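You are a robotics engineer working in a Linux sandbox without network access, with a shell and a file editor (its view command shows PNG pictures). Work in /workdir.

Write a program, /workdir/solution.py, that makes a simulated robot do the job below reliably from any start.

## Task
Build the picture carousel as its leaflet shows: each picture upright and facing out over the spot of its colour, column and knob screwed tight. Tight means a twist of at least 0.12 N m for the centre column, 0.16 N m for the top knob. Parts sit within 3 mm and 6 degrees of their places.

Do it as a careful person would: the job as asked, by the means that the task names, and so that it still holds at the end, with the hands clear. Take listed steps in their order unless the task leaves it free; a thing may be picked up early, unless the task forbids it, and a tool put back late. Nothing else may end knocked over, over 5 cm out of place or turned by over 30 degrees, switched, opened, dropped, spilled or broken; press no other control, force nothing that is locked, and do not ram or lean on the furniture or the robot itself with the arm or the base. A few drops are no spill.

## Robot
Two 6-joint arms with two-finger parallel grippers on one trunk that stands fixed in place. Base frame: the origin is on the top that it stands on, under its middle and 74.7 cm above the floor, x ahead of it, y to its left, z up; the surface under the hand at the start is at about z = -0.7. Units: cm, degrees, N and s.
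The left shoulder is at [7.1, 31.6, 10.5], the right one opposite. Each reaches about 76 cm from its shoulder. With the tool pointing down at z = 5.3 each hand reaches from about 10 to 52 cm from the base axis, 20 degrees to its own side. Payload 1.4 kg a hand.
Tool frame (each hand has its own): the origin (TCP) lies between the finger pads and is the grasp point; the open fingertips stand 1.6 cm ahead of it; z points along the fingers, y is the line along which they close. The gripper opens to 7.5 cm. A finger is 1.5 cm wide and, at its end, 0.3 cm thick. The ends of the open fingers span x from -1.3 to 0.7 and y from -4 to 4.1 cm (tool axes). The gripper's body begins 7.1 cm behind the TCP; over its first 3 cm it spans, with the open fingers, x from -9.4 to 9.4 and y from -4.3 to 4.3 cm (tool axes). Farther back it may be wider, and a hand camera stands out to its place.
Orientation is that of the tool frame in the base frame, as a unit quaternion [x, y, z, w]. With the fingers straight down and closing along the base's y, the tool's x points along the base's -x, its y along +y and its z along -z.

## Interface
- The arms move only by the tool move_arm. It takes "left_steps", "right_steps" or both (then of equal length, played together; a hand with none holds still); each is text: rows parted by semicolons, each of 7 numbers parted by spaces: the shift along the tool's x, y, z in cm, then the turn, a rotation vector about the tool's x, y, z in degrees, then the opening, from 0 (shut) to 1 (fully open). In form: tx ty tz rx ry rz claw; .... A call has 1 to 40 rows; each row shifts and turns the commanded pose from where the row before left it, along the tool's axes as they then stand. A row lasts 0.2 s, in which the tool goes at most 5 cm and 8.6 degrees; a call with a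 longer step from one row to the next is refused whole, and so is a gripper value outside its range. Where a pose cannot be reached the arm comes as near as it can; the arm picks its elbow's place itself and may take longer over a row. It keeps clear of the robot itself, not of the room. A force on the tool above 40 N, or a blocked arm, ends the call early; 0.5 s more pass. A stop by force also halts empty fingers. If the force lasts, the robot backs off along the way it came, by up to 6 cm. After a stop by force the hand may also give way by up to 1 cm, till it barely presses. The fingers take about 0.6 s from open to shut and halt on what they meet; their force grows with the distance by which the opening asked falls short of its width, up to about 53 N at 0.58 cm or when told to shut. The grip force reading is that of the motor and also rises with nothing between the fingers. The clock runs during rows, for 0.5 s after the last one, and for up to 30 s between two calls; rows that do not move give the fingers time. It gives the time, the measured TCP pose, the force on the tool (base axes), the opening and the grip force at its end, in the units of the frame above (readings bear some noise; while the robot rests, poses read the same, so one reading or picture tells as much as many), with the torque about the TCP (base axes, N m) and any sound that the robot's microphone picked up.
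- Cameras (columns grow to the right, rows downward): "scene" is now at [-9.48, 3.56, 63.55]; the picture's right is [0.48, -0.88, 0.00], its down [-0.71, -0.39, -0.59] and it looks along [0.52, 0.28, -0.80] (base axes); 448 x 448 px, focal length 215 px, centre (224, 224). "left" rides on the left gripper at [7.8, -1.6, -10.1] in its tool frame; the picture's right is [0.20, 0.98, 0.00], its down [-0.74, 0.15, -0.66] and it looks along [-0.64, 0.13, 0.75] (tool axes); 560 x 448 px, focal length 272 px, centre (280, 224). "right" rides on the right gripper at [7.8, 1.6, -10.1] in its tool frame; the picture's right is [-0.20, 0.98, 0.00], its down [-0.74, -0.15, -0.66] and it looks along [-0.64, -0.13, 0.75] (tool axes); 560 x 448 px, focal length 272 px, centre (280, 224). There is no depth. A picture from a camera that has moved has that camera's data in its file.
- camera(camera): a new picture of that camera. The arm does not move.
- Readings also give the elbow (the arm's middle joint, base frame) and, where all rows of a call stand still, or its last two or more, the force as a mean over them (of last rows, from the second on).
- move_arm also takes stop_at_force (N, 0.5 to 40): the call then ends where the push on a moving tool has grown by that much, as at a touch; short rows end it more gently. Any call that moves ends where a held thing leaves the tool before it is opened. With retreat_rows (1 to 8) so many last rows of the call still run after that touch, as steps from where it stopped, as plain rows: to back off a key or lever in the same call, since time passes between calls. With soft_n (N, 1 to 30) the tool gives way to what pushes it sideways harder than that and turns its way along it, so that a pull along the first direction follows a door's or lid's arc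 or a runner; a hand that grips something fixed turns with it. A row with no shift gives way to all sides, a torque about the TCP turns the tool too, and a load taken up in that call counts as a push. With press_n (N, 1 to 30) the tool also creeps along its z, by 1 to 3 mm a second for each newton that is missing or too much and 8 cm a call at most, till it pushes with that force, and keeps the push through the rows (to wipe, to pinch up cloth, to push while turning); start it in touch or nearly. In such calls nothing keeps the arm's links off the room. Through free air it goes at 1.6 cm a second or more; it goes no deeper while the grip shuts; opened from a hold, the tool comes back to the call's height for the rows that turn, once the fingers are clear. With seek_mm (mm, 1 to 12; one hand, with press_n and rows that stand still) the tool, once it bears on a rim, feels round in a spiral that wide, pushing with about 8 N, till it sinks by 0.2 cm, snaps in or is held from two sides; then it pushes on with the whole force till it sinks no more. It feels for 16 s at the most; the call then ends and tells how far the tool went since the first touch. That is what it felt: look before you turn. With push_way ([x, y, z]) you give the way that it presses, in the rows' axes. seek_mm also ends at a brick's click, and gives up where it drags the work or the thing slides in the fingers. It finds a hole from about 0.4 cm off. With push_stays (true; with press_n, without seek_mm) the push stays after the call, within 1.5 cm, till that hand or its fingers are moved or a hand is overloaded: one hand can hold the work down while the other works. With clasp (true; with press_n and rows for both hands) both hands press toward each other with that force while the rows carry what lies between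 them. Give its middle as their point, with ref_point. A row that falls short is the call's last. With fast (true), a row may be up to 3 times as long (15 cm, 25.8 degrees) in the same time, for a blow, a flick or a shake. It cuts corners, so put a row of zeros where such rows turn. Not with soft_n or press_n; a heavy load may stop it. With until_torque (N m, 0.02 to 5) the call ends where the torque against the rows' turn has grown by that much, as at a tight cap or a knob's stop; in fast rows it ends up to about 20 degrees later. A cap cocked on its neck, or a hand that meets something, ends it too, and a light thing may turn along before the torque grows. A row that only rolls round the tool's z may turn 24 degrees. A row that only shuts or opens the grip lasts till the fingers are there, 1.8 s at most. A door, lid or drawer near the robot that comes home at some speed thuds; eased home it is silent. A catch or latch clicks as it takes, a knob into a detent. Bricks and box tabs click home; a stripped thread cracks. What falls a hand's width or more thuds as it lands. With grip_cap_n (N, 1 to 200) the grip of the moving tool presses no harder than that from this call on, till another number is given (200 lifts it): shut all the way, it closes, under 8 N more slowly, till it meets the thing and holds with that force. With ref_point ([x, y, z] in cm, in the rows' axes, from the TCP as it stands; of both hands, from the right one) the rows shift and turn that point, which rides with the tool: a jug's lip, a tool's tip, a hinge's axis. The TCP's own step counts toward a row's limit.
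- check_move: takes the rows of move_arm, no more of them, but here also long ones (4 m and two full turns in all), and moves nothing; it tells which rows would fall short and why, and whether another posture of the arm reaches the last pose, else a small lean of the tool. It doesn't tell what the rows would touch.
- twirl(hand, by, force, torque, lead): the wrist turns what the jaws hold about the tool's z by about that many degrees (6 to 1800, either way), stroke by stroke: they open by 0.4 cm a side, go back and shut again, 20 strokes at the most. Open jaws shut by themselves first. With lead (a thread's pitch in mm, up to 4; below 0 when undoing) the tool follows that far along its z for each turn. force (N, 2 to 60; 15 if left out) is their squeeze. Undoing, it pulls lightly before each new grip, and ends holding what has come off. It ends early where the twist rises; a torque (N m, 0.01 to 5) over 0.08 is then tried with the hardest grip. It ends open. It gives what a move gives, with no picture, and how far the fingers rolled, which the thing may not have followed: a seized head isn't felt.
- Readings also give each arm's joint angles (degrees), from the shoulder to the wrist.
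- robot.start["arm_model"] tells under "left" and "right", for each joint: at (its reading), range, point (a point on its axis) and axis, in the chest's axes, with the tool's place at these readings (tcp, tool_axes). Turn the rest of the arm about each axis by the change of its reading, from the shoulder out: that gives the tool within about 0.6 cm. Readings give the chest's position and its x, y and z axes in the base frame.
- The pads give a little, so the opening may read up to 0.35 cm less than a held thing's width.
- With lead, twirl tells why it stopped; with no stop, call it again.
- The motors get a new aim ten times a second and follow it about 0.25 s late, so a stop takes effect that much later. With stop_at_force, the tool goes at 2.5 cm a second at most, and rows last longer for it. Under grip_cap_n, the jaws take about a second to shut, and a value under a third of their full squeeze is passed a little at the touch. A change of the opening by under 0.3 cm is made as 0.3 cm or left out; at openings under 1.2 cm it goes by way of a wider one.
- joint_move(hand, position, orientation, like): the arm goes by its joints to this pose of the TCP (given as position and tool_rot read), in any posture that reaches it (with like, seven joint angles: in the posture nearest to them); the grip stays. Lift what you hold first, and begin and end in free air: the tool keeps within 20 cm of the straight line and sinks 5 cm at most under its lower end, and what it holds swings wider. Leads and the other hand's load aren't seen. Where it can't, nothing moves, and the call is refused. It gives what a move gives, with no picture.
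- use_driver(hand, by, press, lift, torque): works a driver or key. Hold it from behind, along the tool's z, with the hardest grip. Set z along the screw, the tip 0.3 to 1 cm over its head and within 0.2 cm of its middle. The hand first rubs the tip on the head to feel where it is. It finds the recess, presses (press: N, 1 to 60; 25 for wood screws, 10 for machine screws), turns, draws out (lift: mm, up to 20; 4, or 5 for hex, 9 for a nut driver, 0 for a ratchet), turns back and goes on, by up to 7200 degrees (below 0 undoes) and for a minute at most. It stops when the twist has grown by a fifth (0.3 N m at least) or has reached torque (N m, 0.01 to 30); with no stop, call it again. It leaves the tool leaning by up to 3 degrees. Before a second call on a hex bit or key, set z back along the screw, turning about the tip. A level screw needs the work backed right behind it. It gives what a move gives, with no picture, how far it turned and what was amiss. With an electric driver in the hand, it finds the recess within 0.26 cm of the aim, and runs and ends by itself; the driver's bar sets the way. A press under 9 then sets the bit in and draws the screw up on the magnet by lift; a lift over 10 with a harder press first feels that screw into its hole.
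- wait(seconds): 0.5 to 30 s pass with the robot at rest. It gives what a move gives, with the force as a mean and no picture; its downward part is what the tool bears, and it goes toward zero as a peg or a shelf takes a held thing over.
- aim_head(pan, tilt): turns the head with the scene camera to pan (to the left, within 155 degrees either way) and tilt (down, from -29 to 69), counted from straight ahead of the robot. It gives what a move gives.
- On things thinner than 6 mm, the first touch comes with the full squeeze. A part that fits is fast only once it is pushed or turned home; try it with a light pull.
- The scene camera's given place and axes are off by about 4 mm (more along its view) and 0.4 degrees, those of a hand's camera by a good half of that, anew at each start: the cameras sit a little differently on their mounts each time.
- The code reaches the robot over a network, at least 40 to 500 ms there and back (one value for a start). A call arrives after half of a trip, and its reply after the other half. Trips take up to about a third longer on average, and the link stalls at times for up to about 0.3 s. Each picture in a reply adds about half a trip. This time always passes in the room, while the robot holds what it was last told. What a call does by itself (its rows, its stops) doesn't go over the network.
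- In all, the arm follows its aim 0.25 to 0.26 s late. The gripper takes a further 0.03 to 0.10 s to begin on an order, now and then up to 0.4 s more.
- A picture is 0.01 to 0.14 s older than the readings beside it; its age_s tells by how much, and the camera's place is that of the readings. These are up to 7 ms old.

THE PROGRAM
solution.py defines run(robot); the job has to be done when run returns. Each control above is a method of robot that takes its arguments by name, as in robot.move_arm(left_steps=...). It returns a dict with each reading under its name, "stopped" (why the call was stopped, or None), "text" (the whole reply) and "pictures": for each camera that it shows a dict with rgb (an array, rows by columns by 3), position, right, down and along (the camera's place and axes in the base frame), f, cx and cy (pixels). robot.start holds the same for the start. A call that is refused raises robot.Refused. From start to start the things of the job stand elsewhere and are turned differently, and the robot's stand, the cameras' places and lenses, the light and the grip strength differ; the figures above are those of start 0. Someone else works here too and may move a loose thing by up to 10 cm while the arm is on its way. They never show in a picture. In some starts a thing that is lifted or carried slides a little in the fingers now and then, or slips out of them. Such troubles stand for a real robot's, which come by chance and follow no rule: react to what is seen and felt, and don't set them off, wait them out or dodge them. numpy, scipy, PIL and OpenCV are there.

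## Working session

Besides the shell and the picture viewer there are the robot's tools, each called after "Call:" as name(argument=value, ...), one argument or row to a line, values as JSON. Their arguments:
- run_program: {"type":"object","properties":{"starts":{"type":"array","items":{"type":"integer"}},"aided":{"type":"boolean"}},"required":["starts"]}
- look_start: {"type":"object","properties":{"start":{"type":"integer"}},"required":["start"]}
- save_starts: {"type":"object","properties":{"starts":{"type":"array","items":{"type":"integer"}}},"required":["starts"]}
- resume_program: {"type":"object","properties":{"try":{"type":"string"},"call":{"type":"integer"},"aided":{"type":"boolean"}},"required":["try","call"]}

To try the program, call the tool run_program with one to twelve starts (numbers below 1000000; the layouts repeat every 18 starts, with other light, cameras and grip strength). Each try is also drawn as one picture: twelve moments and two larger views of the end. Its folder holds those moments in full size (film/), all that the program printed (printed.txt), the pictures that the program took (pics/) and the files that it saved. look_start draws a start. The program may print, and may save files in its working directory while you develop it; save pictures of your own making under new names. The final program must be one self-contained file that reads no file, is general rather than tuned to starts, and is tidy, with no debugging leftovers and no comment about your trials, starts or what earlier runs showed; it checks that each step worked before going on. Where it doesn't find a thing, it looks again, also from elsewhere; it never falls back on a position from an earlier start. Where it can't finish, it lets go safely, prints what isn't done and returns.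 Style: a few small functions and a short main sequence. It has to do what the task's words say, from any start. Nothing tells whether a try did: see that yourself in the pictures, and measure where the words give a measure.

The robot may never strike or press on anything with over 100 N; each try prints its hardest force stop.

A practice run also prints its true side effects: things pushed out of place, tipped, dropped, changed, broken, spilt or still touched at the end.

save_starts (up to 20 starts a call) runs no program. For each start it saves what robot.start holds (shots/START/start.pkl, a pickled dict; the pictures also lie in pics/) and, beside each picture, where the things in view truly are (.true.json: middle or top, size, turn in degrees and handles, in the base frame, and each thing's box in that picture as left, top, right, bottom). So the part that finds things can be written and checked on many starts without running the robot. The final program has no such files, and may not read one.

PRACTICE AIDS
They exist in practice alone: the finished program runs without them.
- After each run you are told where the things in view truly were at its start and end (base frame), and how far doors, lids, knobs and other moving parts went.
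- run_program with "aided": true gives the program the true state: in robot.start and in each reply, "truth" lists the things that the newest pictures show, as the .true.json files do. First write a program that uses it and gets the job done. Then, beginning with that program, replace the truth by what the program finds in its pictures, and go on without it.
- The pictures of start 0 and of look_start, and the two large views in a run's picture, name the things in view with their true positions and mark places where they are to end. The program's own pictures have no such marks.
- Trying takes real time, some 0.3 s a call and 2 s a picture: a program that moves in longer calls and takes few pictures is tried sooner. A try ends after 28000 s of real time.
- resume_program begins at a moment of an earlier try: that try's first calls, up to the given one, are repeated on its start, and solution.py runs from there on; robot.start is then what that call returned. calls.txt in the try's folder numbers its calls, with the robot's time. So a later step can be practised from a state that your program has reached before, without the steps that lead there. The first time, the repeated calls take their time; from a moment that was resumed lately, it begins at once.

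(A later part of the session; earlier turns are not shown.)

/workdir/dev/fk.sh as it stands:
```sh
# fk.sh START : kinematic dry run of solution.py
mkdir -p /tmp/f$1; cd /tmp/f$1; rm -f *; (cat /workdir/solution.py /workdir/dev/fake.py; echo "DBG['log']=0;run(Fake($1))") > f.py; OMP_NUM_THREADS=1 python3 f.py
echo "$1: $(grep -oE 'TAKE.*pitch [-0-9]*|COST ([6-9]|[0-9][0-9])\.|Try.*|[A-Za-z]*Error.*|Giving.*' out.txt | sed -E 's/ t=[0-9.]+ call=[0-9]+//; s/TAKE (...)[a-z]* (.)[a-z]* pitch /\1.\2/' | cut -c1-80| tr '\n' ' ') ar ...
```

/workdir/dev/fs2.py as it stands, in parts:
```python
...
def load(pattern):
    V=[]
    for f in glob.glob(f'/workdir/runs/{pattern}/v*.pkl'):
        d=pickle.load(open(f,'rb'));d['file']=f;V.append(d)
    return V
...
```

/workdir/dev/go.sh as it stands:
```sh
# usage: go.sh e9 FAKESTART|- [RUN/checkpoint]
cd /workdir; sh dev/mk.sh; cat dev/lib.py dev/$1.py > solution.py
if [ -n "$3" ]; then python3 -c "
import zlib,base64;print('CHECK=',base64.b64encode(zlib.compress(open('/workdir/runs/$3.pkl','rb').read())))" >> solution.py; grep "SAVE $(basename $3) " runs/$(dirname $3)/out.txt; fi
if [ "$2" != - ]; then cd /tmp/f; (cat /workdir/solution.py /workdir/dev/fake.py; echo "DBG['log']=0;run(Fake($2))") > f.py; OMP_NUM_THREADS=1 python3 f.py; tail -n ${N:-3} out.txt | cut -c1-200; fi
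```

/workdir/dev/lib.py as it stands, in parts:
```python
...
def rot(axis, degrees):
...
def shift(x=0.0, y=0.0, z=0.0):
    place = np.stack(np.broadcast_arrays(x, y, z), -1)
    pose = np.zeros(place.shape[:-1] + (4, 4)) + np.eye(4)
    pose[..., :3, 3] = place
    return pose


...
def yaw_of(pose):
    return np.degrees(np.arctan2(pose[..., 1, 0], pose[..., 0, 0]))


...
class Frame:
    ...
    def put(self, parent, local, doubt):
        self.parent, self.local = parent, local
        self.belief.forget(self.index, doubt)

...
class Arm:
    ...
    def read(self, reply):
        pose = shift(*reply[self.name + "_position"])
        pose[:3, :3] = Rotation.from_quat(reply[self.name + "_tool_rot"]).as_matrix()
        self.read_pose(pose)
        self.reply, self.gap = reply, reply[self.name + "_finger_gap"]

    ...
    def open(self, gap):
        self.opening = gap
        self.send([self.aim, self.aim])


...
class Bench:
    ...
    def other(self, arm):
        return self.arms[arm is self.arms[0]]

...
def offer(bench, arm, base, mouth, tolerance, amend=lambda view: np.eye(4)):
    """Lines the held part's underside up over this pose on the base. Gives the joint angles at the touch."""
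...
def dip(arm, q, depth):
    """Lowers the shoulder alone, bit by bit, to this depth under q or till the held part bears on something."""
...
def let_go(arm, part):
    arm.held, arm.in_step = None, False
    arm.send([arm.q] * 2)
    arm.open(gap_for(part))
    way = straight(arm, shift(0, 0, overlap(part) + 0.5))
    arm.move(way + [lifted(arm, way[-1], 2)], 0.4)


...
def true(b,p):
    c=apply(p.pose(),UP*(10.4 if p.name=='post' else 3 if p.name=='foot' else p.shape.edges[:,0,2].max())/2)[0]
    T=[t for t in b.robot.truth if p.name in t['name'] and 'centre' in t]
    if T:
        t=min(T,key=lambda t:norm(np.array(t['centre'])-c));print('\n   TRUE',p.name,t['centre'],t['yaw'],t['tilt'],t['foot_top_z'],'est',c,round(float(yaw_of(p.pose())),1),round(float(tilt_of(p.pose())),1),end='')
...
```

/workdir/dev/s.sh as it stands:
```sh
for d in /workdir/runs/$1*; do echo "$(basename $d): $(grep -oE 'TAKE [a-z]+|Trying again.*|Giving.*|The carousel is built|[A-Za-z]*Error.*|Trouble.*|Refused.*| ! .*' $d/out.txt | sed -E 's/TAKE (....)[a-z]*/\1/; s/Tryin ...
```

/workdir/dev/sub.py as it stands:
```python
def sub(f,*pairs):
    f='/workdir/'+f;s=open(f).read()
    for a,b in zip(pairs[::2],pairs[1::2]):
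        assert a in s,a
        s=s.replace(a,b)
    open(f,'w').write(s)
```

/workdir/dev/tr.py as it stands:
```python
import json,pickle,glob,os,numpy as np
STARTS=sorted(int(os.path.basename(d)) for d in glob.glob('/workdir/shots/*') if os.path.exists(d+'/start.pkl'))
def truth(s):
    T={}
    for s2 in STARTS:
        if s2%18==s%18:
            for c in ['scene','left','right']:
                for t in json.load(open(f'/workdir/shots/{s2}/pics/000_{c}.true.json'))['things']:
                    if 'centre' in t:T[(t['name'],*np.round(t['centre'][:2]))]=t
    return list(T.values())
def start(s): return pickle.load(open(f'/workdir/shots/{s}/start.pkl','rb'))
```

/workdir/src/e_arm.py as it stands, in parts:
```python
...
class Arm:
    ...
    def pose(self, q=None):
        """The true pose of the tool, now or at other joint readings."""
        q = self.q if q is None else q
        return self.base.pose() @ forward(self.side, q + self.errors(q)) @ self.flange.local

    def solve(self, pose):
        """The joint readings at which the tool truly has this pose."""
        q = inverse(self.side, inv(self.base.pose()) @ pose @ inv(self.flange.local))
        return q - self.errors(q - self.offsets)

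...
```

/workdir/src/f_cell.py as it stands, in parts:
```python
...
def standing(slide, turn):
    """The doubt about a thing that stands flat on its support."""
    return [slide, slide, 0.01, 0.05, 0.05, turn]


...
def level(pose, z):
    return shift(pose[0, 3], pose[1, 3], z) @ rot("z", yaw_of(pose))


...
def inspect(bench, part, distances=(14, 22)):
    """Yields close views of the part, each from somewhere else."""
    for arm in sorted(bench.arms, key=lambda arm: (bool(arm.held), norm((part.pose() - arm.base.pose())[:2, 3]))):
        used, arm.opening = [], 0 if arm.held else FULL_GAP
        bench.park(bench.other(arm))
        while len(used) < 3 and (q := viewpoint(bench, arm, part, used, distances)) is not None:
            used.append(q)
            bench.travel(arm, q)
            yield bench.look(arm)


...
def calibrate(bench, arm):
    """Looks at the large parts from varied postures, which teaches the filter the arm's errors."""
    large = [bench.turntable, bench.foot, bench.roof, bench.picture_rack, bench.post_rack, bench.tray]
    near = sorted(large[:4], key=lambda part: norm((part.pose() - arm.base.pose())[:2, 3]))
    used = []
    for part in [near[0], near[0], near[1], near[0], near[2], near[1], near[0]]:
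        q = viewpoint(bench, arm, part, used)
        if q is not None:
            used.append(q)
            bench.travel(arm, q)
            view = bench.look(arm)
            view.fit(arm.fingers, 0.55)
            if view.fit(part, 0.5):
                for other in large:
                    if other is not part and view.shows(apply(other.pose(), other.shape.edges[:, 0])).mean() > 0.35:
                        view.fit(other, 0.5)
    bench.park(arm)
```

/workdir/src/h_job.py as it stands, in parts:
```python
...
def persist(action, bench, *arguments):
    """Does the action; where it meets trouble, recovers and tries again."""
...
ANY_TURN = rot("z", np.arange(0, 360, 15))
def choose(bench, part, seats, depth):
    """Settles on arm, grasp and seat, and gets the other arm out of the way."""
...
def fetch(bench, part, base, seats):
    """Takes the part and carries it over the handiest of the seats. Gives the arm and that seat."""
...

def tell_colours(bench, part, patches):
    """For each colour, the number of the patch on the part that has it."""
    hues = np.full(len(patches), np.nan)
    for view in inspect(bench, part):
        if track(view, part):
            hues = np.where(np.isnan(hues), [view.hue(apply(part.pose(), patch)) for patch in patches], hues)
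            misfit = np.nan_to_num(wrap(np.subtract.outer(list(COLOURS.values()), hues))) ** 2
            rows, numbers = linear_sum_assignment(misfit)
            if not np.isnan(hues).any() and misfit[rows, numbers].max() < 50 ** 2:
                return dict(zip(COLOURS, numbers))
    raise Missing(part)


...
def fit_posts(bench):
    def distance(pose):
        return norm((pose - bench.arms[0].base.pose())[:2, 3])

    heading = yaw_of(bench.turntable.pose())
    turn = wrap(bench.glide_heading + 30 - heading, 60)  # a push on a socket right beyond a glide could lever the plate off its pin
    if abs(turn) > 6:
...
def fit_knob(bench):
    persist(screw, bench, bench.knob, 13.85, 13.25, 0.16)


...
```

```bash
cd /workdir; cat dev/dbg0.py | cut -c1-260; cat dev/mk.sh
```

```text
import pickle,sys,time
np.set_printoptions(precision=2,suppress=True,linewidth=200)
def overlay(view,parts,sc=1.5):
    im=cv2.resize((255*(view.rgb/255.)**.75).astype(np.uint8),None,fx=sc,fy=sc,interpolation=cv2.INTER_CUBIC)
    for p in parts:
        e=view.visible_edges(p)
        for u in view.project(apply(inv(view.camera.pose())@p.pose(),e[:,0])):
            cv2.circle(im,tuple((((u+.5)*sc-.5)*16).round().astype(int).tolist()),14,(0,255,255),-1,cv2.LINE_AA,4)
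    return im
class Spy:
    def __init__(s,robot,n=0): s.r=robot;s.n=n;s.start=robot.start;s.Refused=robot.Refused;s.pics=0;s.truth=[];s.t=0
    def __getattr__(s,k):
        if k.startswith('__'):raise AttributeError(k)
        f=getattr(s.r,k)
        def g(**kw):
            s.n+=1;r=f(**kw);s.t=r.get('time',s.t)
            if r.get('truth'):s.truth=r['truth'];s.watch()
            if k!='camera':
                for l in r['text'].split('\n'):
                    if l and not l.startswith(('time','left_','right_','chest','head')) and 'joints allow' not in l and 'stops so far' not in l:print('\n   !',k,l,end='')
            return r
        return g
    def watch(s):
        for t in s.truth:
            if 'centre' in t and not any(k in t['name'] for k in ('glide','grooved')) and any(k in t['name'] for k in ('carousel','turnt','small','rack','tray','collar','knob','column')) and (t['centre'][2]-t['size'][2]/2<1.5 or 'turnt' in t['name']):
                o=DBG.get(t['name']);n=np.r_[t['centre'],t['yaw'],t['tilt']]
                if o is None or norm((o-n)[:3])>.25 or abs(wrap(o-n)[3:]).max()>3.5:
                    if o is not None and DBG.get('held','?') not in t['name']:print(' MOVED',t['name'].replace('small ',''),fm((n-o)[:3],1),round(wrap(n[3]-o[3])),'tilt',int(n[4]),end='')
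                    DBG[t['name']]=n
    def __reduce__(s): return (int,())
DBG=dict(n=0)
def hook():
    sys.stdout=open('out.txt','w',buffering=1)
    i0,f0,m0=View.__init__,View.fit,View.match
    def init(s,*a):
        i0(s,*a);s.no=DBG['n'];DBG['n']+=1;s.done=[]
    def match(s,p):
        r=m0(s,p);s.last=r;return r
    def fit(s,p,*a):
        ok=f0(s,p,*a);s.done.append(p)
        tw=s.last[1][0] if s.last[1] else np.zeros(6)
        print(f'\n  #{s.no}' if len(s.done)==1 else ',',f'{p.name} {s.last[0]:.2f}{"" if ok else " NO"}',fm(tw,1) if ok and (norm(tw[:3])>.25 or norm(tw[3:])>1.5) else '',end='')
        if ok and s.camera.parent and DBG.get('log',1):
            P=[o for o in p.belief.owners if isinstance(o,Part)];s.good=getattr(s,'good',[])+p.family()
            pickle.dump(dict(png=cv2.imencode('.png',s.rgb)[1],f=s.focal,c=s.centre,C=s.camera.pose(),parts=[(o.name,o.pose(),o.solids(),o in s.good) for o in P],hand=s.camera.parent.solids()),open(f'v{s.no}.pkl','wb'))
        cv2.imwrite(f'o{s.no}.jpg',overlay(s,s.done)[::(1 if s.camera.parent is None else -1),::(1 if s.camera.parent is None else -1),::-1]);return ok
    View.__init__,View.fit,View.match=init,fit,match
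    def wrapf(name,after):
        f=globals()[name]
        def g(*a,**k):
            r=f(*a,**k);after(r,*a,**k);return r
        globals()[name]=g
    wrapf('landing',lambda r,arm,*a:print(f' m{r[1]:.1f}',end=''))
    wrapf('hold',lambda r,arm,p:DBG.update(held=p.name))
    wrapf('let_go',lambda *a,**k:DBG.update(held='?'))
    r0=reach
    def reach2(b,arm,p,g):
        print('\nTAKE',p.name,f't={b.robot.t} call={b.robot.n}',arm.name,'pitch',round(180-tilt_of(g)),arm.solve(p.pose()@g).round().astype(int).tolist(),end='');r0(b,arm,p,g)
    globals()['reach']=reach2
    o0=offer
    def offer2(b,arm,base,mouth,*a):
        DBG.update(b=b,base=base,mouth=mouth);q=o0(b,arm,base,mouth,*a);where('hover',arm);return q
    globals()['offer']=offer2
    for n in ('dip','feel','press'):wrapf(n,lambda r,arm,*a,n=n:where(n,arm))
    wrapf('watch',lambda r,b,arm,base:rel(b,arm.held,base))
    wrapf('mount',lambda r,b,p,base,*a,**k:(rel(b,p,base),print(' DEV',fm(to_twist(inv(DBG['mouth']@shift(0,0,-FITS[p.name][0]))@p.local)),end=''),save(b,f'c{b.robot.n}')))
    wrapf('slot',lambda r,b,p,*a:(rel(b,p,b.turntable),print(' DEV',end=''),save(b,f'c{b.robot.n}')))
    wrapf('post_tops',lambda r,b,v,s,l:print(' GRV' if l<3 else ' SPREAD',fm((r-[[-3.305,0],[3.305,0]]).ravel()),end=''))
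    wrapf('choose',lambda r,b,p,s,d:print(f'\nCOST {plan(b,p,s,d)[0]:.1f}',end='') if DBG.get('log',1)==0 else 0)
    wrapf('get_ready',lambda r,b:save(b,'cal'))
    wrapf('seek',lambda r,b,p:print('\nSEEK',r,fm(p.pose()[:3,3]),end=''))
    wrapf('screw',lambda r,b,p,*a,**k:(rel(b,p,b.turntable),save(b,f'c{b.robot.n}')))
    wrapf('stroke',lambda r,arm,way,f:print(f' s{len(way)}/{f:.0f}/{arm.reply[arm.name+"_contact_force"][2]:.0f}:{r}',end=''))
    wrapf('tell_colours',lambda r,*a:print('\ncolours',[int(x) for x in r.values()],end=''))
    wrapf('turn_table',lambda r,b,d:print('\nTURNED',d,end=''))
    wrapf('height_over',lambda r,p,m:print(' ',fm((inv(m)@p.pose())[:3,3]),end='',sep=''))
    t0=Arm.trim
    def trim(s,goal,j):
        q=s.q.copy();t0(s,goal,j)
        if DBG.get('trim'):print('\n    want',fm(np.where(j,goal-q,0)),'got',fm(s.q-q),'lead',fm(s.aim-s.q),end='')
    Arm.trim=trim
    s0=Arm.get_in_step
    def gis(s):
        q=s.q.copy();s0(s)
        if abs(s.q-q).max()>1.2 or not s.in_step:print(' SYNC',s.in_step,fm(s.q-q,1),end='')
    Arm.get_in_step=gis
    wrapf('seen_height',lambda r,*a:print(f' SEEN {r:.2f}',end=''))
    wrapf('put_back',lambda r,*a:print(' PUTBACK',end=''))
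    wrapf('is_fast',lambda r,*a:print(' FAST',r,end=''))
    fs=follow_slide
    def fs2(v,p):
        l=p.local;fs(v,p)
        if l is not p.local:print(' SLID',(inv(l)@p.local)[2,3].round(2),end='')
    globals()['follow_slide']=fs2
    wrapf('touch',lambda *a:print(' TOUCH',end=''))
    h0=View.hue
    View.hue=lambda s,p:(h:=h0(s,p),print(f' h{h:.0f}',end=''))[0]
    g0=grip
    def grip2(arm,p,*a,**k):
        T=inv(arm.pose())@p.pose();h=apply(inv(T),pad_of(p))[0,2];arm.held or print(' pad',h.round(2),fm((apply(T,h*UP)[0]-pad_of(p))[:2]),end='')
        try:return g0(arm,p,*a,**k)
        finally:arm.held or print(' gap',arm.gap,end='')
    globals()['grip']=grip2
def true(b,p):
    c=apply(p.pose(),UP*(10.4 if p.name=='post' else 3 if p.name=='foot' else p.shape.edges[:,0,2].max())/2)[0]
    T=[t for t in b.robot.truth if p.name in t['name'] and 'centre' in t]
    if T:
        t=min(T,key=lambda t:norm(np.array(t['centre'])-c));print('\n   TRUE',p.name,t['centre'],t['yaw'],t['tilt'],t['foot_top_z'],'est',c,round(float(yaw_of(p.pose())),1),round(float(tilt_of(p.pose())),1),end='')
class Pk(pickle.Pickler):
    def persistent_id(s,o):
        if isinstance(o,type) and globals().get(o.__name__) is o and o.__module__==Pk.__module__:return o.__name__
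        if isinstance(o,Shape):return [k for k,v in globals().items() if v is o][0]
class Unp(pickle.Unpickler):
    def persistent_load(s,n): return globals()[n]
def save(b,name,*extra):
    print('\nSAVE',name,'call',b.robot.n,'t',b.robot.t)
    with open(name+'.pkl','wb') as f:Pk(f).dump((b,b.robot.n,extra))
def restore(robot,path=None):
    import io,zlib,base64
    b,n,extra=Unp(open(path,'rb') if path else io.BytesIO(zlib.decompress(base64.b64decode(CHECK)))).load();b.robot=robot and Spy(robot,n)
    for a in b.arms:a.robot=b.robot
    if hasattr(robot,'T') and type(robot).__name__=='Fake':robot.T={a.name:shift(6,30*a.side)@forward(a.side,a.aim) for a in b.arms}
    return b,extra
def guarded(f):
    def run(robot):
        import traceback
        hook()
        try:f(robot)
        except Exception:print(''.join(traceback.format_exc().splitlines(True)[-1:]),file=sys.stdout);traceback.print_exc(file=open('tb.txt','w'))
    return run
def fm(v,d=2):return '('+' '.join(f'{x:.{d}f}'.replace('0.','.') if abs(x)<1 else f'{x:.{d}f}' for x in v)+')'
def where(tag,arm):
    t=to_twist(inv(DBG['base'].pose()@DBG['mouth'])@arm.held.pose())
    print('\n  ' if tag in('hover','press') else '',tag,fm(t[:3]),fm(t[3:],0),'F',round(arm.reply[arm.name+'_contact_force'][2]),end='')
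def truth_of(b,p):
    h=dict(post=10.4,foot=3,turntable=4.5).get(p.name,p.shape.edges[:,0,2].max());c=apply(p.pose(),UP*h/2)[0]
    T=[t for t in b.robot.truth if p.name in t['name'] and 'centre' in t and ('rack' in p.name)==('rack' in t['name'])]
    return c,min(T,key=lambda t:norm(np.array(t['centre'])-c),default=None)
def rel(b,p,base):
    (c,t),(c0,t0)=truth_of(b,p),truth_of(b,base)
    t0=DBG[base]=t0 or DBG.get(base)
    if t and t0 and norm(t['centre']-c)<3:print(' ERR',fm(c-c0-t['centre']+t0['centre']),'z',round(t['centre'][2]-t['size'][2]/2-t0['centre'][2]+t0['size'][2]/2,2),'tilt',t['tilt'],t0['tilt'],end='')
cd /workdir/dev; cat ../src/[a-z]_*.py dbg0.py > lib.py
```

```bash
cd /workdir/dev; python3 - <<'E'
from sub import sub
sub('src/e_arm.py','''    def solve(self, pose):''','''    def distance(self, pose):
        return norm((pose - self.base.pose())[:2, 3])

    def solve(self, pose):''')
sub('src/f_cell.py','key=lambda arm: (bool(arm.held), norm((part.pose() - arm.base.pose())[:2, 3]))','key=lambda arm: (bool(arm.held), arm.distance(part.pose()))',
 'key=lambda part: norm((part.pose() - arm.base.pose())[:2, 3]))','key=lambda part: arm.distance(part.pose()))')
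sub('src/h_job.py','''    def distance(pose):
        return norm((pose - bench.arms[0].base.pose())[:2, 3])

    heading = yaw_of(bench.turntable.pose())
''','''    heading, distance = yaw_of(bench.turntable.pose()), bench.arms[0].distance
''',
'''def tell_colours(''','''def pass_over(bench, part):
    """Lays the part on the empty picture rack for the arm next to the carousel, if neither arm can well do it all."""
    near, far = sorted(bench.arms, key=lambda arm: arm.distance(bench.turntable.pose()))
    rack = bench.picture_rack
    spot = min((shift(x, y, 1.6) for x in (-6, -3.1, 3.1, 6) for y in (-6, 0, 6) if y == 0 or abs(x) < 4),
               key=lambda spot: near.distance(rack.pose() @ spot))
    if far.distance(bench.turntable.pose()) > 39 and near.distance(part.pose()) > max(51, near.distance(rack.pose() @ spot)):
        arm, seat = fetch(bench, part, rack, spot @ ANY_TURN)
        dip(arm, offer(bench, arm, rack, seat, [0.5, 0.5, 1, 3, 3, 30]), 0.7)
        part.put(rack, level(inv(rack.pose()) @ part.pose(), 1.6), standing(0.3, 0))
        let_go(arm, part)


def tell_colours(''',
'''    persist(screw, bench, bench.knob''','''    persist(pass_over, bench, bench.knob)
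    persist(screw, bench, bench.knob''')
E
cd ..; sh dev/go.sh e13 -; (sh dev/fk.sh 1 & sh dev/fk.sh 2; wait; sh dev/fk.sh 7 & sh dev/fk.sh 14; wait;  sh dev/fk.sh 15 & sh dev/fk.sh 6; wait) 2>&1
```

```text
1: gli.l15 gli.r15 gli.r10 tur.l10 col.l10 col.l10 pos.l15 pos.l15 pos.l10 pos.l15 pos.l15 pos.l15 col.l10 col.l10 pic.l22 col.l10 pic.l18 col.l10 pic.l18 col.l10 pic.l18 col.l10 pic.l32 col.l10 pic.l18 roo.l15 col.r30 kno.r10 kno.l15  arcs  s 15 s 25 s 8 s 2 s 18
2: gli.l10 gli.l10 gli.l10 tur.l10 COST 20. col.l35 pos.l10 pos.l10 pos.l10 pos.l10 pos.l10 pos.l10 col.l10 pic.l18 col.l5 pic.l18 col.l5 pic.l18 col.l10 pic.l18 col.l5 pic.l18 col.l5 pic.l18 roo.l15 col.l15 kno.l20 kno.l15  arcs  s 14 s 19 s 10 s 1 s 19
14: gli.r10 gli.r10 gli.r5 tur.r10 col.l35 pos.r20 pos.r15 pos.r30 pos.r15 pos.r25 pos.r20 col.r10 col.r10 pic.r20 col.r10 pic.r20 col.r5 pic.r20 col.r10 pic.r20 Trying again, since the right hand could not be lined up. Trying again, since the picture is out of reach. Trying again, since the picture is out of reach. Trying again, since the picture is out of reach. Giving up, since the picture is out of reach. Not done: pictures, roof, collar,   arcs  s 7 s 13
7: gli.r10 gli.r10 gli.r5 tur.l10 col.l20 col.l10 pos.l15 pos.l15 pos.l10 pos.l10 pos.l10 pos.l15 col.l10 col.l10 pic.r15 col.r10 pic.l18 col.l10 col.r10 pic.r15 col.r10 pic.r15 col.l10 pic.r15 col.r10 pic.l22 roo.l15 col.r15 kno.r15  arcs  s 13 s 25 s 8 s 2 s 19
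Traceback (most recent call last):
  File "/tmp/f15/f.py", line 1885, in <module>
    DBG['log']=0;run(Fake(15))
                     ~~~~^^^^
  File "/tmp/f15/f.py", line 1851, in __init__
    s.start=_start(n);s.r=dict(s.start,text='');s.T={}
            ~~~~~~^^^
  File "/workdir/dev/tr.py", line 11, in start
    def start(s): return pickle.load(open(f'/workdir/shots/{s}/start.pkl','rb'))
                                     ~~~~^^^^^^^^^^^^^^^^^^^^^^^^^^^^^^^^^^^^^^
FileNotFoundError: [Errno 2] No such file or directory: '/workdir/shots/15/start.pkl'
grep: out.txt: No such file or directory
grep: out.txt: No such file or directory
15:  arcs 
6: gli.l20 gli.r20 gli.r10 tur.l25 col.l45 col.l10 pos.l20 pos.l15 pos.l15 pos.l10 pos.l10 pos.l10 col.l10 pic.l22 col.l10 pic.l20 col.l10 pic.l20 col.l10 pic.l20 col.l10 pic.l30 col.l10 pic.l20 roo.l20 col.r35 kno.r10 kno.l20  arcs  s 11 s 19 s 8 s 1 s 17
```

```bash
cd /workdir; grep -E "TAKE|COST|Try" /tmp/f14/out.txt | cut -c1-150 | tail -22; echo; tail -n 40 /tmp/f14/out.txt | cut -c1-220 | head -30; grep -A1 "COST 20" /tmp/f2/out.txt | cut -c1-200; cat dev/fake.py | cut -c1-220
```

```text
COST 0.2
TAKE column t=433.999999999988 call=354 right pitch 10 [31, -18, 120, 70, 84, -32]
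COST 0.2
TAKE column t=453.0999999999872 call=367 right pitch 10 [30, -18, 120, 69, 85, -25]
COST 1.0
TAKE picture t=471.5999999999864 call=381 right pitch 20 [-25, 4, 110, 57, 108, 60]
COST 0.2
TAKE column t=506.4999999999849 call=409 right pitch 10 [30, -18, 120, 69, 87, -18]
COST 1.2
TAKE picture t=525.399999999987 call=423 right pitch 20 [-11, -15, 127, 64, 109, 74]
COST 0.3
TAKE column t=563.9999999999937 call=452 right pitch 5 [34, -15, 118, 74, 86, -43]
COST 1.3
TAKE picture t=583.0999999999971 call=466 right pitch 20 [-5, 12, 100, 64, 110, 80]
COST 0.2
TAKE column t=621.7000000000038 call=495 right pitch 10 [31, -18, 120, 70, 84, -32]
COST 0.9
TAKE picture t=640.6000000000071 call=509 right pitch 20 [-31, -8, 121, 55, 107, 53]
  #175 turntable 0.90 , picture 0.90 , post 0.90 , post 0.90  GRV (-.00 -.00 -.00 -.00) m7.0 m7.8 m6.2 m7.0 m7.8Trying again, since the right hand cou
  #176 picture rack 0.53 (-.2 .1 .2 -.0 .0 .5), turntable 0.13 NO , roof 0.79 , post rack 0.54 (-.3 -.0 .3 -.0 -.0 -.4), tray 0.58 (-.5 .2 .4 .0 -.1 1
  #177 picture rack 0.53 , turntable 0.13 NO , roof 0.79 , post rack 0.55 (-.2 .0 .3 -.0 -.0 -.0), tray 0.59 (-.4 .2 .4 -.0 -.1 .0)Trying again, since
  #178 picture rack 0.53 , turntable 0.13 NO , roof 0.79 , post rack 0.55 (-.2 .0 .2 -.0 -.0 .0), tray 0.59 (-.3 .2 .3 -.0 -.1 .0)Trying again, since 

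  #153 picture rack 0.90 , picture 0.90  m0.3
  #154 picture rack 0.90 , picture 0.90  pad 7.7 (.02 -.11) gap 0.0
  #155 picture 0.90 
  #156 turntable 0.90 , picture 0.90  SLID -1.2
  #157 turntable 0.90 , picture 0.90 , post 0.90 , post 0.90  GRV (.00 -.00 .00 -.00) m2.4 m0.4 m0.7
  #158 turntable 0.90 , picture 0.90 , post 0.90 , post 0.90  GRV (.00 -.00 .00 -.00) m0.7
   hover (-.32 -.03 .99) (0 -4 0) F 0 dip (.07 .00 -.95) (-0 4 0) F 0 (.07 .00 -.95)
  #159 turntable 0.90 
   press (-.00 -.00 -8.70) (-0 0 -0) F 0 (-.00 -.00 -.00)
  #160 turntable 0.90 , post 0.90 , post 0.90  SPREAD (.00 -.00 .00 -.00) DEV
SAVE c495 call 495 t 621.7000000000038

COST 0.2
TAKE column t=621.7000000000038 call=495 right pitch 10 [31, -18, 120, 70, 84, -32]
  #161 turntable 0.90 , column 0.90  m0.0 m0.3
  #162 turntable 0.90 , column 0.90  m0.3
  #163 turntable 0.90 , column 0.90  pad 5.89 (.07 .04) gap 0.0
  #164 turntable 0.90 
TURNED 66.82746635652362
COST 0.9
TAKE picture t=640.6000000000071 call=509 right pitch 20 [-31, -8, 121, 55, 107, 53]
  #165 picture rack 0.90 , picture 0.90  m0.0 m0.3
  #166 picture rack 0.90 , picture 0.90  m0.3
  #167 picture rack 0.90 , picture 0.90  pad 7.71 (.06 -.09) gap 0.0
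  #168 picture 0.90 
  #169 turntable 0.90 , picture 0.90  SLID -1.15
  #170 turntable 0.90 , picture 0.90  SLID -2.6, post 0.90 , post 0.90  GRV (-.00 -.00 -.00 -.00) m7.0 m5.2 m6.0 m6.8 m7.7
  #171 turntable 0.90 , picture 0.90 , post 0.90 , post 0.90  GRV (-.00 -.00 -.00 -.00) m8.5 m6.2 m7.0 m7.8 m6.2
  #172 turntable 0.90 , picture 0.90 , post 0.90 , post 0.90  GRV (-.00 -.00 -.00 -.00) m7.0 m7.8 m6.2 m7.0 m7.8
  #173 turntable 0.90 , picture 0.90 , post 0.90 , post 0.90  GRV (-.00 -.00 -.00 -.00) m6.2 m7.0 m7.8 m6.2 m7.0
COST 20.4
TAKE column t=178.99999999999878 call=144 left pitch 35 [29, 23, 94, 35, 113, 38]
# kinematic stand-in for the robot: perfect arm, every fit succeeds without change
sys.path.insert(0,"/workdir/dev")
from tr import start as _start
class Fake:
    class Refused(Exception):pass
    def __init__(s,n):
        s.start=_start(n);s.r=dict(s.start,text='');s.T={}
        for h in MOUNTS:
            s.T[h]=shift(*s.r[h+'_position']);s.T[h][:3,:3]=Rotation.from_quat(s.r[h+'_tool_rot']).as_matrix()
    def reply(s):
        for h,T in s.T.items():s.r[h+'_position']=T[:3,3];s.r[h+'_tool_rot']=Rotation.from_matrix(T[:3,:3]).as_quat()
        return dict(s.r)
    def move_arm(s,**k):
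        s.r['time']+=.7
        for h in MOUNTS:
            for row in filter(None,k.get(h+'_steps','').split(';')):
                v=np.array(row.split(),float);s.T[h]=s.T[h]@to_pose(v[:6]);s.r[h+'_finger_gap']=v[6]*7.5;s.r['time']+=.2
        return s.reply()
    def joint_move(s,**k):return s.reply()
    def camera(s,camera):
        p=dict(s.start['pictures'][camera])
        if camera in MOUNTS:
            C=s.T[camera]@to_pose(MOUNTS[camera]);p.update(position=C[:3,3],right=C[:3,0],down=C[:3,1],along=C[:3,2],rgb=p['rgb'])
        return {'pictures':{camera:p}}
STICTION[:]=0
_m=View.match
View.match=lambda s,p:_m(s,p) if s.camera.parent is None else (.9,(np.zeros(6),np.zeros((6,6)),p.jacobian(),np.eye(6)))
def grip(arm,part,*a,**k): arm.open(0)
STIFFNESS*=1000
def stroke(arm,way,f):
    arm.move(way);DBG['k']=DBG.get('k',0)+1;print(' s',len(way),end='');return .5*(DBG['k']%6==0)
def touch(*a):pass
def is_gripped(*a):return True
def height_over(*a):return -.8
def tell_colours(b,p,x):next(inspect(b,p));return dict(zip(COLOURS,range(6) if p is b.turntable else [2,1,5,0,4,3]))
_rs=restore
def restore(r):
    b,e=_rs(r)
    for a in b.arms:a.lag*=0
    return b,e
```

```bash
cd /workdir/dev; echo "def follow_slide(*a):pass" >> fake.py; python3 - <<'E'
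from sub import sub
s=open('../src/h_job.py').read()
a=s.index('def pass_over'); b=s.index('def tell_colours')
sub('src/h_job.py',s[a:b],'''def pass_over(bench, part, seats):
    """Where the arm next to the part would have to stretch to its seat, lays it on the empty picture rack for the other."""
    arm, rack = choose(bench, part, seats, 0)[0], bench.picture_rack
    if arm.distance(seats[0]) < max(39, bench.other(arm).distance(seats[0])):
        return
    spot = min((shift(x, y, 1.6) for x in (-3.1, 3.1) for y in (-6, 6)), key=lambda spot: bench.other(arm).distance(rack.pose() @ spot))
    arm, seat = fetch(bench, part, rack, spot @ ANY_TURN)
    dip(arm, offer(bench, arm, rack, seat, [0.5, 0.5, 1, 3, 3, 30]), 0.7)
    part.put(rack, level(inv(rack.pose()) @ part.pose(), 1.6), standing(0.3, 0))
    let_go(arm, part)


''','persist(pass_over, bench, bench.knob)','persist(pass_over, bench, bench.knob, bench.turntable.pose() @ shift(0, 0, 13.85) @ ANY_TURN)')
E
cd ..; ls shots; sh dev/go.sh e13 -; (sh dev/fk.sh 33 & sh dev/fk.sh 9; wait; sh dev/fk.sh 3 & sh dev/fk.sh 14; wait;  sh dev/fk.sh 8 & sh dev/fk.sh 13; wait) 2>&1
```

```text
0
1
10
11
13
14
16
17
18
19
2
20
21
22
23
24
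25
26
27
28
29
3
31
32
33
34
35
4
48
5
51
6
7
8
9
9: gli.l10 gli.l10 gli.l10 tur.l10 col.l55 col.l15 pos.l25 pos.l20 Trying again, since there is no clear way for the left arm. pos.l20 Trying again, since there is no clear way for the left arm. pos.l20 Trying again, since there is no clear way for the left arm. pos.l20 Trying again, since there is no clear way for the left arm. pos.l20 Giving up, since there is no clear way for the left arm. Not done: posts, pictur  arcs  s 11 s 19
33: gli.l10 gli.r10 gli.r10 tur.l10 col.l10 pos.l10 pos.l10 pos.l10 pos.l10 pos.l10 pos.l10 col.l5 col.l5 pic.l18 col.l5 pic.l18 col.l10 pic.l18 col.l10 pic.l18 col.l5 pic.l20 col.l10 pic.l18 roo.l15 col.l15 kno.r10 kno.l15  arcs  s 17 s 31 s 9 s 2 s 18
14: gli.r10 gli.r10 gli.r5 tur.r10 col.l35 pos.r20 pos.r15 pos.r30 pos.r15 pos.r25 pos.r20 col.r10 col.r10 pic.r20 col.r10 pic.r20 col.r5 pic.r20 col.r10 pic.r20 col.r10 pic.r20 col.r5 pic.r20 roo.r20 col.r15 kno.r15  arcs  s 7 s 13 s 7 s 2 s 17
3: gli.l15 gli.r10 gli.r10 tur.l10 col.l5 col.l10 pos.l10 pos.l10 pos.l10 pos.l10 pos.l10 pos.l10 col.l5 col.l5 pic.l18 col.l5 pic.l15 col.l5 pic.l15 col.l5 pic.l15 col.l5 pic.l25 col.l5 pic.l15 roo.l20 col.r20 kno.r10 kno.l15  arcs  s 16 s 31 s 9 s 2 s 20
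13: gli.r10 gli.r10 gli.r10 tur.l10 Trying again, since the column is out of reach. Trying again, since the column is out of reach. Trying again, since the column is out of reach. Trying again, since the column is out of reach. Giving up, since the column is out of reach. Not done: column, posts, pictures,   arcs 
8: gli.l10 gli.r10 gli.r10 tur.l10 col.l30 col.l10 pos.l10 pos.l10 pos.l10 pos.l10 pos.l10 pos.l10 col.l5 pic.l15 col.l5 pic.l15 col.l5 pic.l15 col.l5 pic.l15 col.l5 pic.l18 col.l5 pic.l15 roo.l15 col.l25 kno.r5 kno.l15  arcs  s 12 s 25 s 9 s 2 s 21
```

```bash
cd /workdir; grep -E "TAKE|COST|Try|SAVE" /tmp/f9/out.txt | cut -c1-150 | sed -n '14,40p'; head -8 /tmp/f9/out.txt | cut -c1-400; ls runs | grep -E "start(9|27|45|63|81|99|117|135)$"
```

```text
COST 3.7
TAKE column t=173.49999999999906 call=147 left pitch 55 [-15, 59, 47, 20, 104, 10]
SAVE c203 call 203 t 262.3999999999953
COST 0.1
TAKE column t=262.3999999999953 call=203 left pitch 15 [3, 33, 63, 70, 94, 15]
COST 0.7
TAKE post t=280.69999999999453 call=217 left pitch 25 [80, 4, 107, 45, 81, -19]
SAVE c243 call 243 t 309.5999999999933
COST 1.2
TAKE post t=309.5999999999933 call=243 left pitch 20 [84, 23, 82, 70, 70, -75]Trying again, since there is no clear way for the left arm.
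COST 1.2
TAKE post t=319.8999999999929 call=250 left pitch 20 [84, 23, 82, 70, 70, -75]Trying again, since there is no clear way for the left arm.
COST 1.2
TAKE post t=327.99999999999255 call=256 left pitch 20 [84, 23, 81, 70, 70, -75]Trying again, since there is no clear way for the left arm.
COST 1.2
TAKE post t=336.09999999999224 call=262 left pitch 20 [84, 23, 81, 70, 70, -75]Trying again, since there is no clear way for the left arm.
COST 1.2
TAKE post t=344.1999999999919 call=268 left pitch 20 [84, 23, 81, 70, 70, -75]Giving up, since there is no clear way for the left arm. Not done: posts

  #0 picture rack 0.64 (-.0 -.0 .9 .1 -.1 -.0), tray 0.75 (-.0 -.0 .5 -.0 -.1 -.0), leaflet 0.89 (-2.6 5.2 -1.2 -3.8 1.0 5.7)
  #1 picture rack 0.65 , turntable 0.42 NO , roof 0.40 NO , post rack 0.48 (.0 -.0 1.4 -.0 .2 -.0), foot 0.75 (.0 -.0 -.8 .0 .1 -.0), tray 0.75 (-.0 -.0 .4 -.0 -.1 -.0), column 0.63 (4.0 3.5 -2.4 .0 -.0 -3.1)
  #2 turntable 0.90 , roof 0.90 
  #3 leaflet 0.87 (-2.3 5.5 -1.3 -3.5 .7 6.1)
  #4 fingers 0.90 , picture rack 0.90 , foot 0.90 , tray 0.90 
  #5 fingers 0.90 , picture rack 0.90 , foot 0.90 , tray 0.90 
  #6 fingers 0.90 , turntable 0.90 , foot 0.90 
025_start9
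```

Call:
look_start(
  start=9,
)

```text
time: 0.0
left_position: [39.76, 29.37, 12.37]
left_tool_rot: [-0.004, 1.0, -0.006, -0.006]
left_contact_force: [0.0, 0.7, 0.9]
left_torque: [-0.05, -0.01, 0.0]
left_finger_gap: 7.52
left_grip_force: 0.0
left_joint angles: [0.6, 25.4, 0.0, 73.8, 81.5, 89.3, 1.0]
left_elbow: [19.3, 29.89, 34.4]
right_position: [30.87, -29.41, 29.17]
right_tool_rot: [0.001, 0.969, 0.01, 0.247]
right_contact_force: [1.0, -0.5, 0.5]
right_torque: [0.04, 0.0, 0.0]
right_finger_gap: 7.52
right_grip_force: 0.0
right_joint angles: [0.8, -9.6, 0.0, 74.4, 86.5, 89.4, 1.2]
right_elbow: [3.6, -29.99, 36.5]
chest position: [-0.01, 0.0, 10.51]
chest axes: [[1.0, 0.0, 0.0], [0.0, 1.0, 0.0], [0.0, 0.0, 1.0]]
head pan, tilt: [28.5, 51.2]
pictures: runs/037_start9/pics/000_scene.png, runs/037_start9/pics/000_right.png, runs/037_start9/pics/000_left.png
```

```bash
cd /workdir; python3 - <<'E'
import cv2
a=cv2.imread('runs/037_start9/pics/000_scene.png'); print(a.shape)
b=cv2.imread('shots/9/pics/000_scene.png')[100:300,130:330]
cv2.imwrite('v/m.png',cv2.resize(b,None,fx=4,fy=4,interpolation=cv2.INTER_CUBIC))
E
sh dev/s.sh 025_start9; ls runs/025_start9 | head -20; python3 - <<'E'
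import json,glob
for k in (9,27):
  for f in glob.glob(f'/workdir/shots/{k}/pics/*scene.true.json'):
    print(k,[(t['name'],t.get('centre'),t.get('yaw')) for t in json.load(open(f))['things'] if any(w in t['name'] for w in ('roof','column','rack','foot','leaflet','turnt'))])
E
```

```text
(448, 448, 3)
025_start9: Trouble: the column is not to be seen 
calls.txt
film
film.png
o0.jpg
o1.jpg
out.txt
pics
printed.txt
solution.py
tb.txt
9 [('carousel foot', [49.2, 28.6, 1.2], 44.0), ('turntable', [36.5, 43.7, 2.0], 148.0)]
27 [('carousel foot', [49.2, 28.6, 1.2], 44.0), ('turntable', [36.5, 43.7, 1.9], 148.0), ('carousel roof', [65.9, 72.7, 0.6], 50.0)]
```

View /workdir/v/m.png

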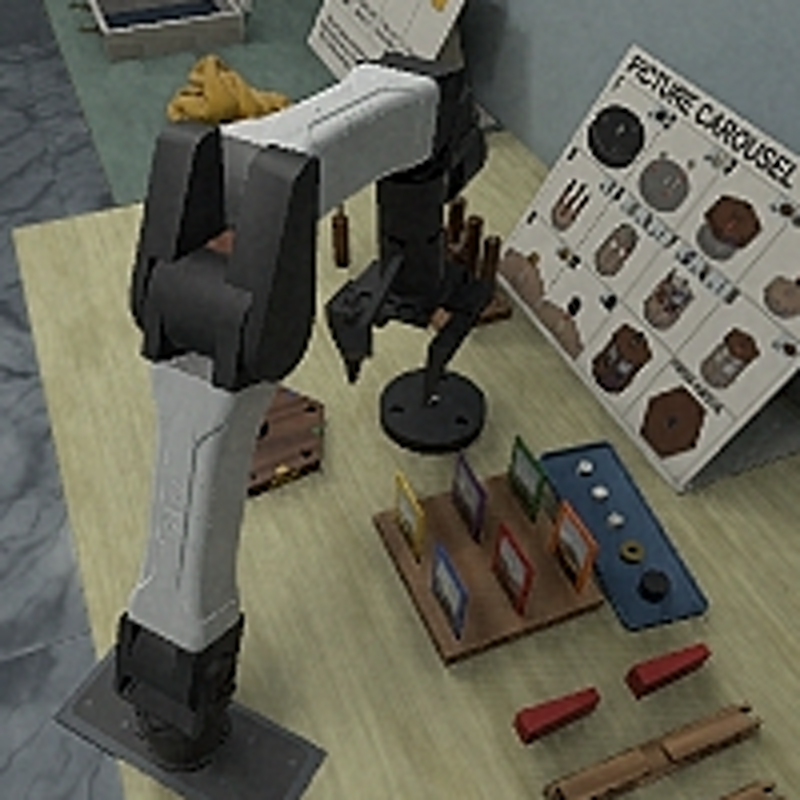

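```bash
cd /workdir; cat >> dev/fake.py <<'E'
_sv=survey
def survey(b):
    _sv(b)
    if norm(b.foot.pose()[:2,3]-[49.2,28.6])<3:
        for p,(x,y,a) in {b.turntable:(36.5,43.7,148),b.roof:(65.9,72.7,50),b.post_rack:(70.7,36.4,-39)}.items():p.put(None,shift(x,y)@rot('z',a),standing(.5,2))
        print('\nCOLUMN',b.column.pose()[:3,3])
E
sh dev/fk.sh 9;  grep -E "TAKE|COST|Try|COLUMN" /tmp/f9/out.txt | sed -E 's/ t=[0-9.]+ call=[0-9]+//' | cut -c1-150 | paste - - | cut -c1-200
```

```text
9: gli.l10 gli.l10 gli.l10 tur.l10 col.l55 col.l15 COST 20. pos.l40 COST 16. pos.l60 Trying again, since the post is out of reach. COST 15. pos.l45 pos.l55 pos.l50 pos.l60 col.l15 pic.l22 col.l15 pic.l22 col.l15 pic.l22 col.l15 pic.l22 col.l15 pic.l22 col.l15 pic.l22 Trying again, since the roof is out of reach. Trying again, since the roof is out of reach. Trying again, since the roof is out of reach. Trying again, since the roof is out of reach. Giving up, since the roof is out of reach. Not done: roof, collar, knob.  arcs  s 11 s 19
COLUMN [69.42 50.9   0.  ]	COST 0.0
TAKE glide left pitch 10 [25, 50, 55, 65, 91, 7]	COST 0.0
TAKE glide left pitch 10 [29, 46, 62, 62, 89, -3]	COST 0.0
TAKE glide left pitch 10 [33, 43, 67, 60, 90, 1]	COST 0.0
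TAKE turntable left pitch 10 [-24, 17, 105, 48, 91, 4]	COST 3.7
TAKE column left pitch 55 [-15, 59, 47, 20, 104, 10]	COST 0.1
TAKE column left pitch 15 [3, 33, 63, 70, 94, 15]	COST 20.6
TAKE post left pitch 40 [-6, 53, 41, 47, 81, -12]	COST 16.8
TAKE post left pitch 60 [2, 59, 40, 34, 134, 34]	Trying again, since the post is out of reach.
COST 15.2	TAKE post left pitch 45 [-1, 59, 33, 43, 88, -2]
COST 5.1	TAKE post left pitch 55 [-5, 55, 47, 23, 84, -4]
COST 4.1	TAKE post left pitch 50 [-12, 61, 31, 38, 79, -10]
COST 4.7	TAKE post left pitch 60 [-9, 61, 38, 20, 80, -6]
COST 0.3	TAKE column left pitch 15 [3, 32, 64, 69, 90, 1]
COST 1.6	TAKE picture left pitch 22 [41, 9, 103, 68, 112, 91]
COST 0.6	TAKE column left pitch 15 [3, 36, 58, 79, 103, 60]
COST 1.3	TAKE picture left pitch 22 [21, -3, 117, 59, 111, 70]
COST 0.4	TAKE column left pitch 15 [3, 34, 60, 75, 101, 45]
COST 1.4	TAKE picture left pitch 22 [27, 23, 85, 66, 111, 76]
COST 0.4	TAKE column left pitch 15 [3, 33, 62, 72, 98, 30]
COST 1.6	TAKE picture left pitch 22 [41, -4, 117, 67, 112, 91]
COST 0.6	TAKE column left pitch 15 [3, 36, 58, 79, 103, 60]
COST 1.6	TAKE picture left pitch 22 [41, 23, 86, 71, 112, 91]
COST 0.4	TAKE column left pitch 15 [3, 34, 60, 75, 101, 45]
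COST 1.3	TAKE picture left pitch 22 [25, 10, 103, 61, 111, 74]
Trying again, since the roof is out of reach.	  #201 picture rack 0.70 (-.1 .2 -.3 -.1 .0 .1), turntable 0.23 NO , roof 0.25 NO , post rack 0.21 NO , tray 0.75 (-.1 -.2 .4 .0 -.1 -.2)Trying again,
  #202 picture rack 0.70 (.1 .1 -.3 -.1 -.0 -.0), turntable 0.23 NO , roof 0.26 NO , post rack 0.20 NO , tray 0.76 (-.2 -.2 .4 .0 -.0 .0)Trying again,	  #203 picture rack 0.71 (.1 .1 -.2 -.0 -.0 .0), 
```

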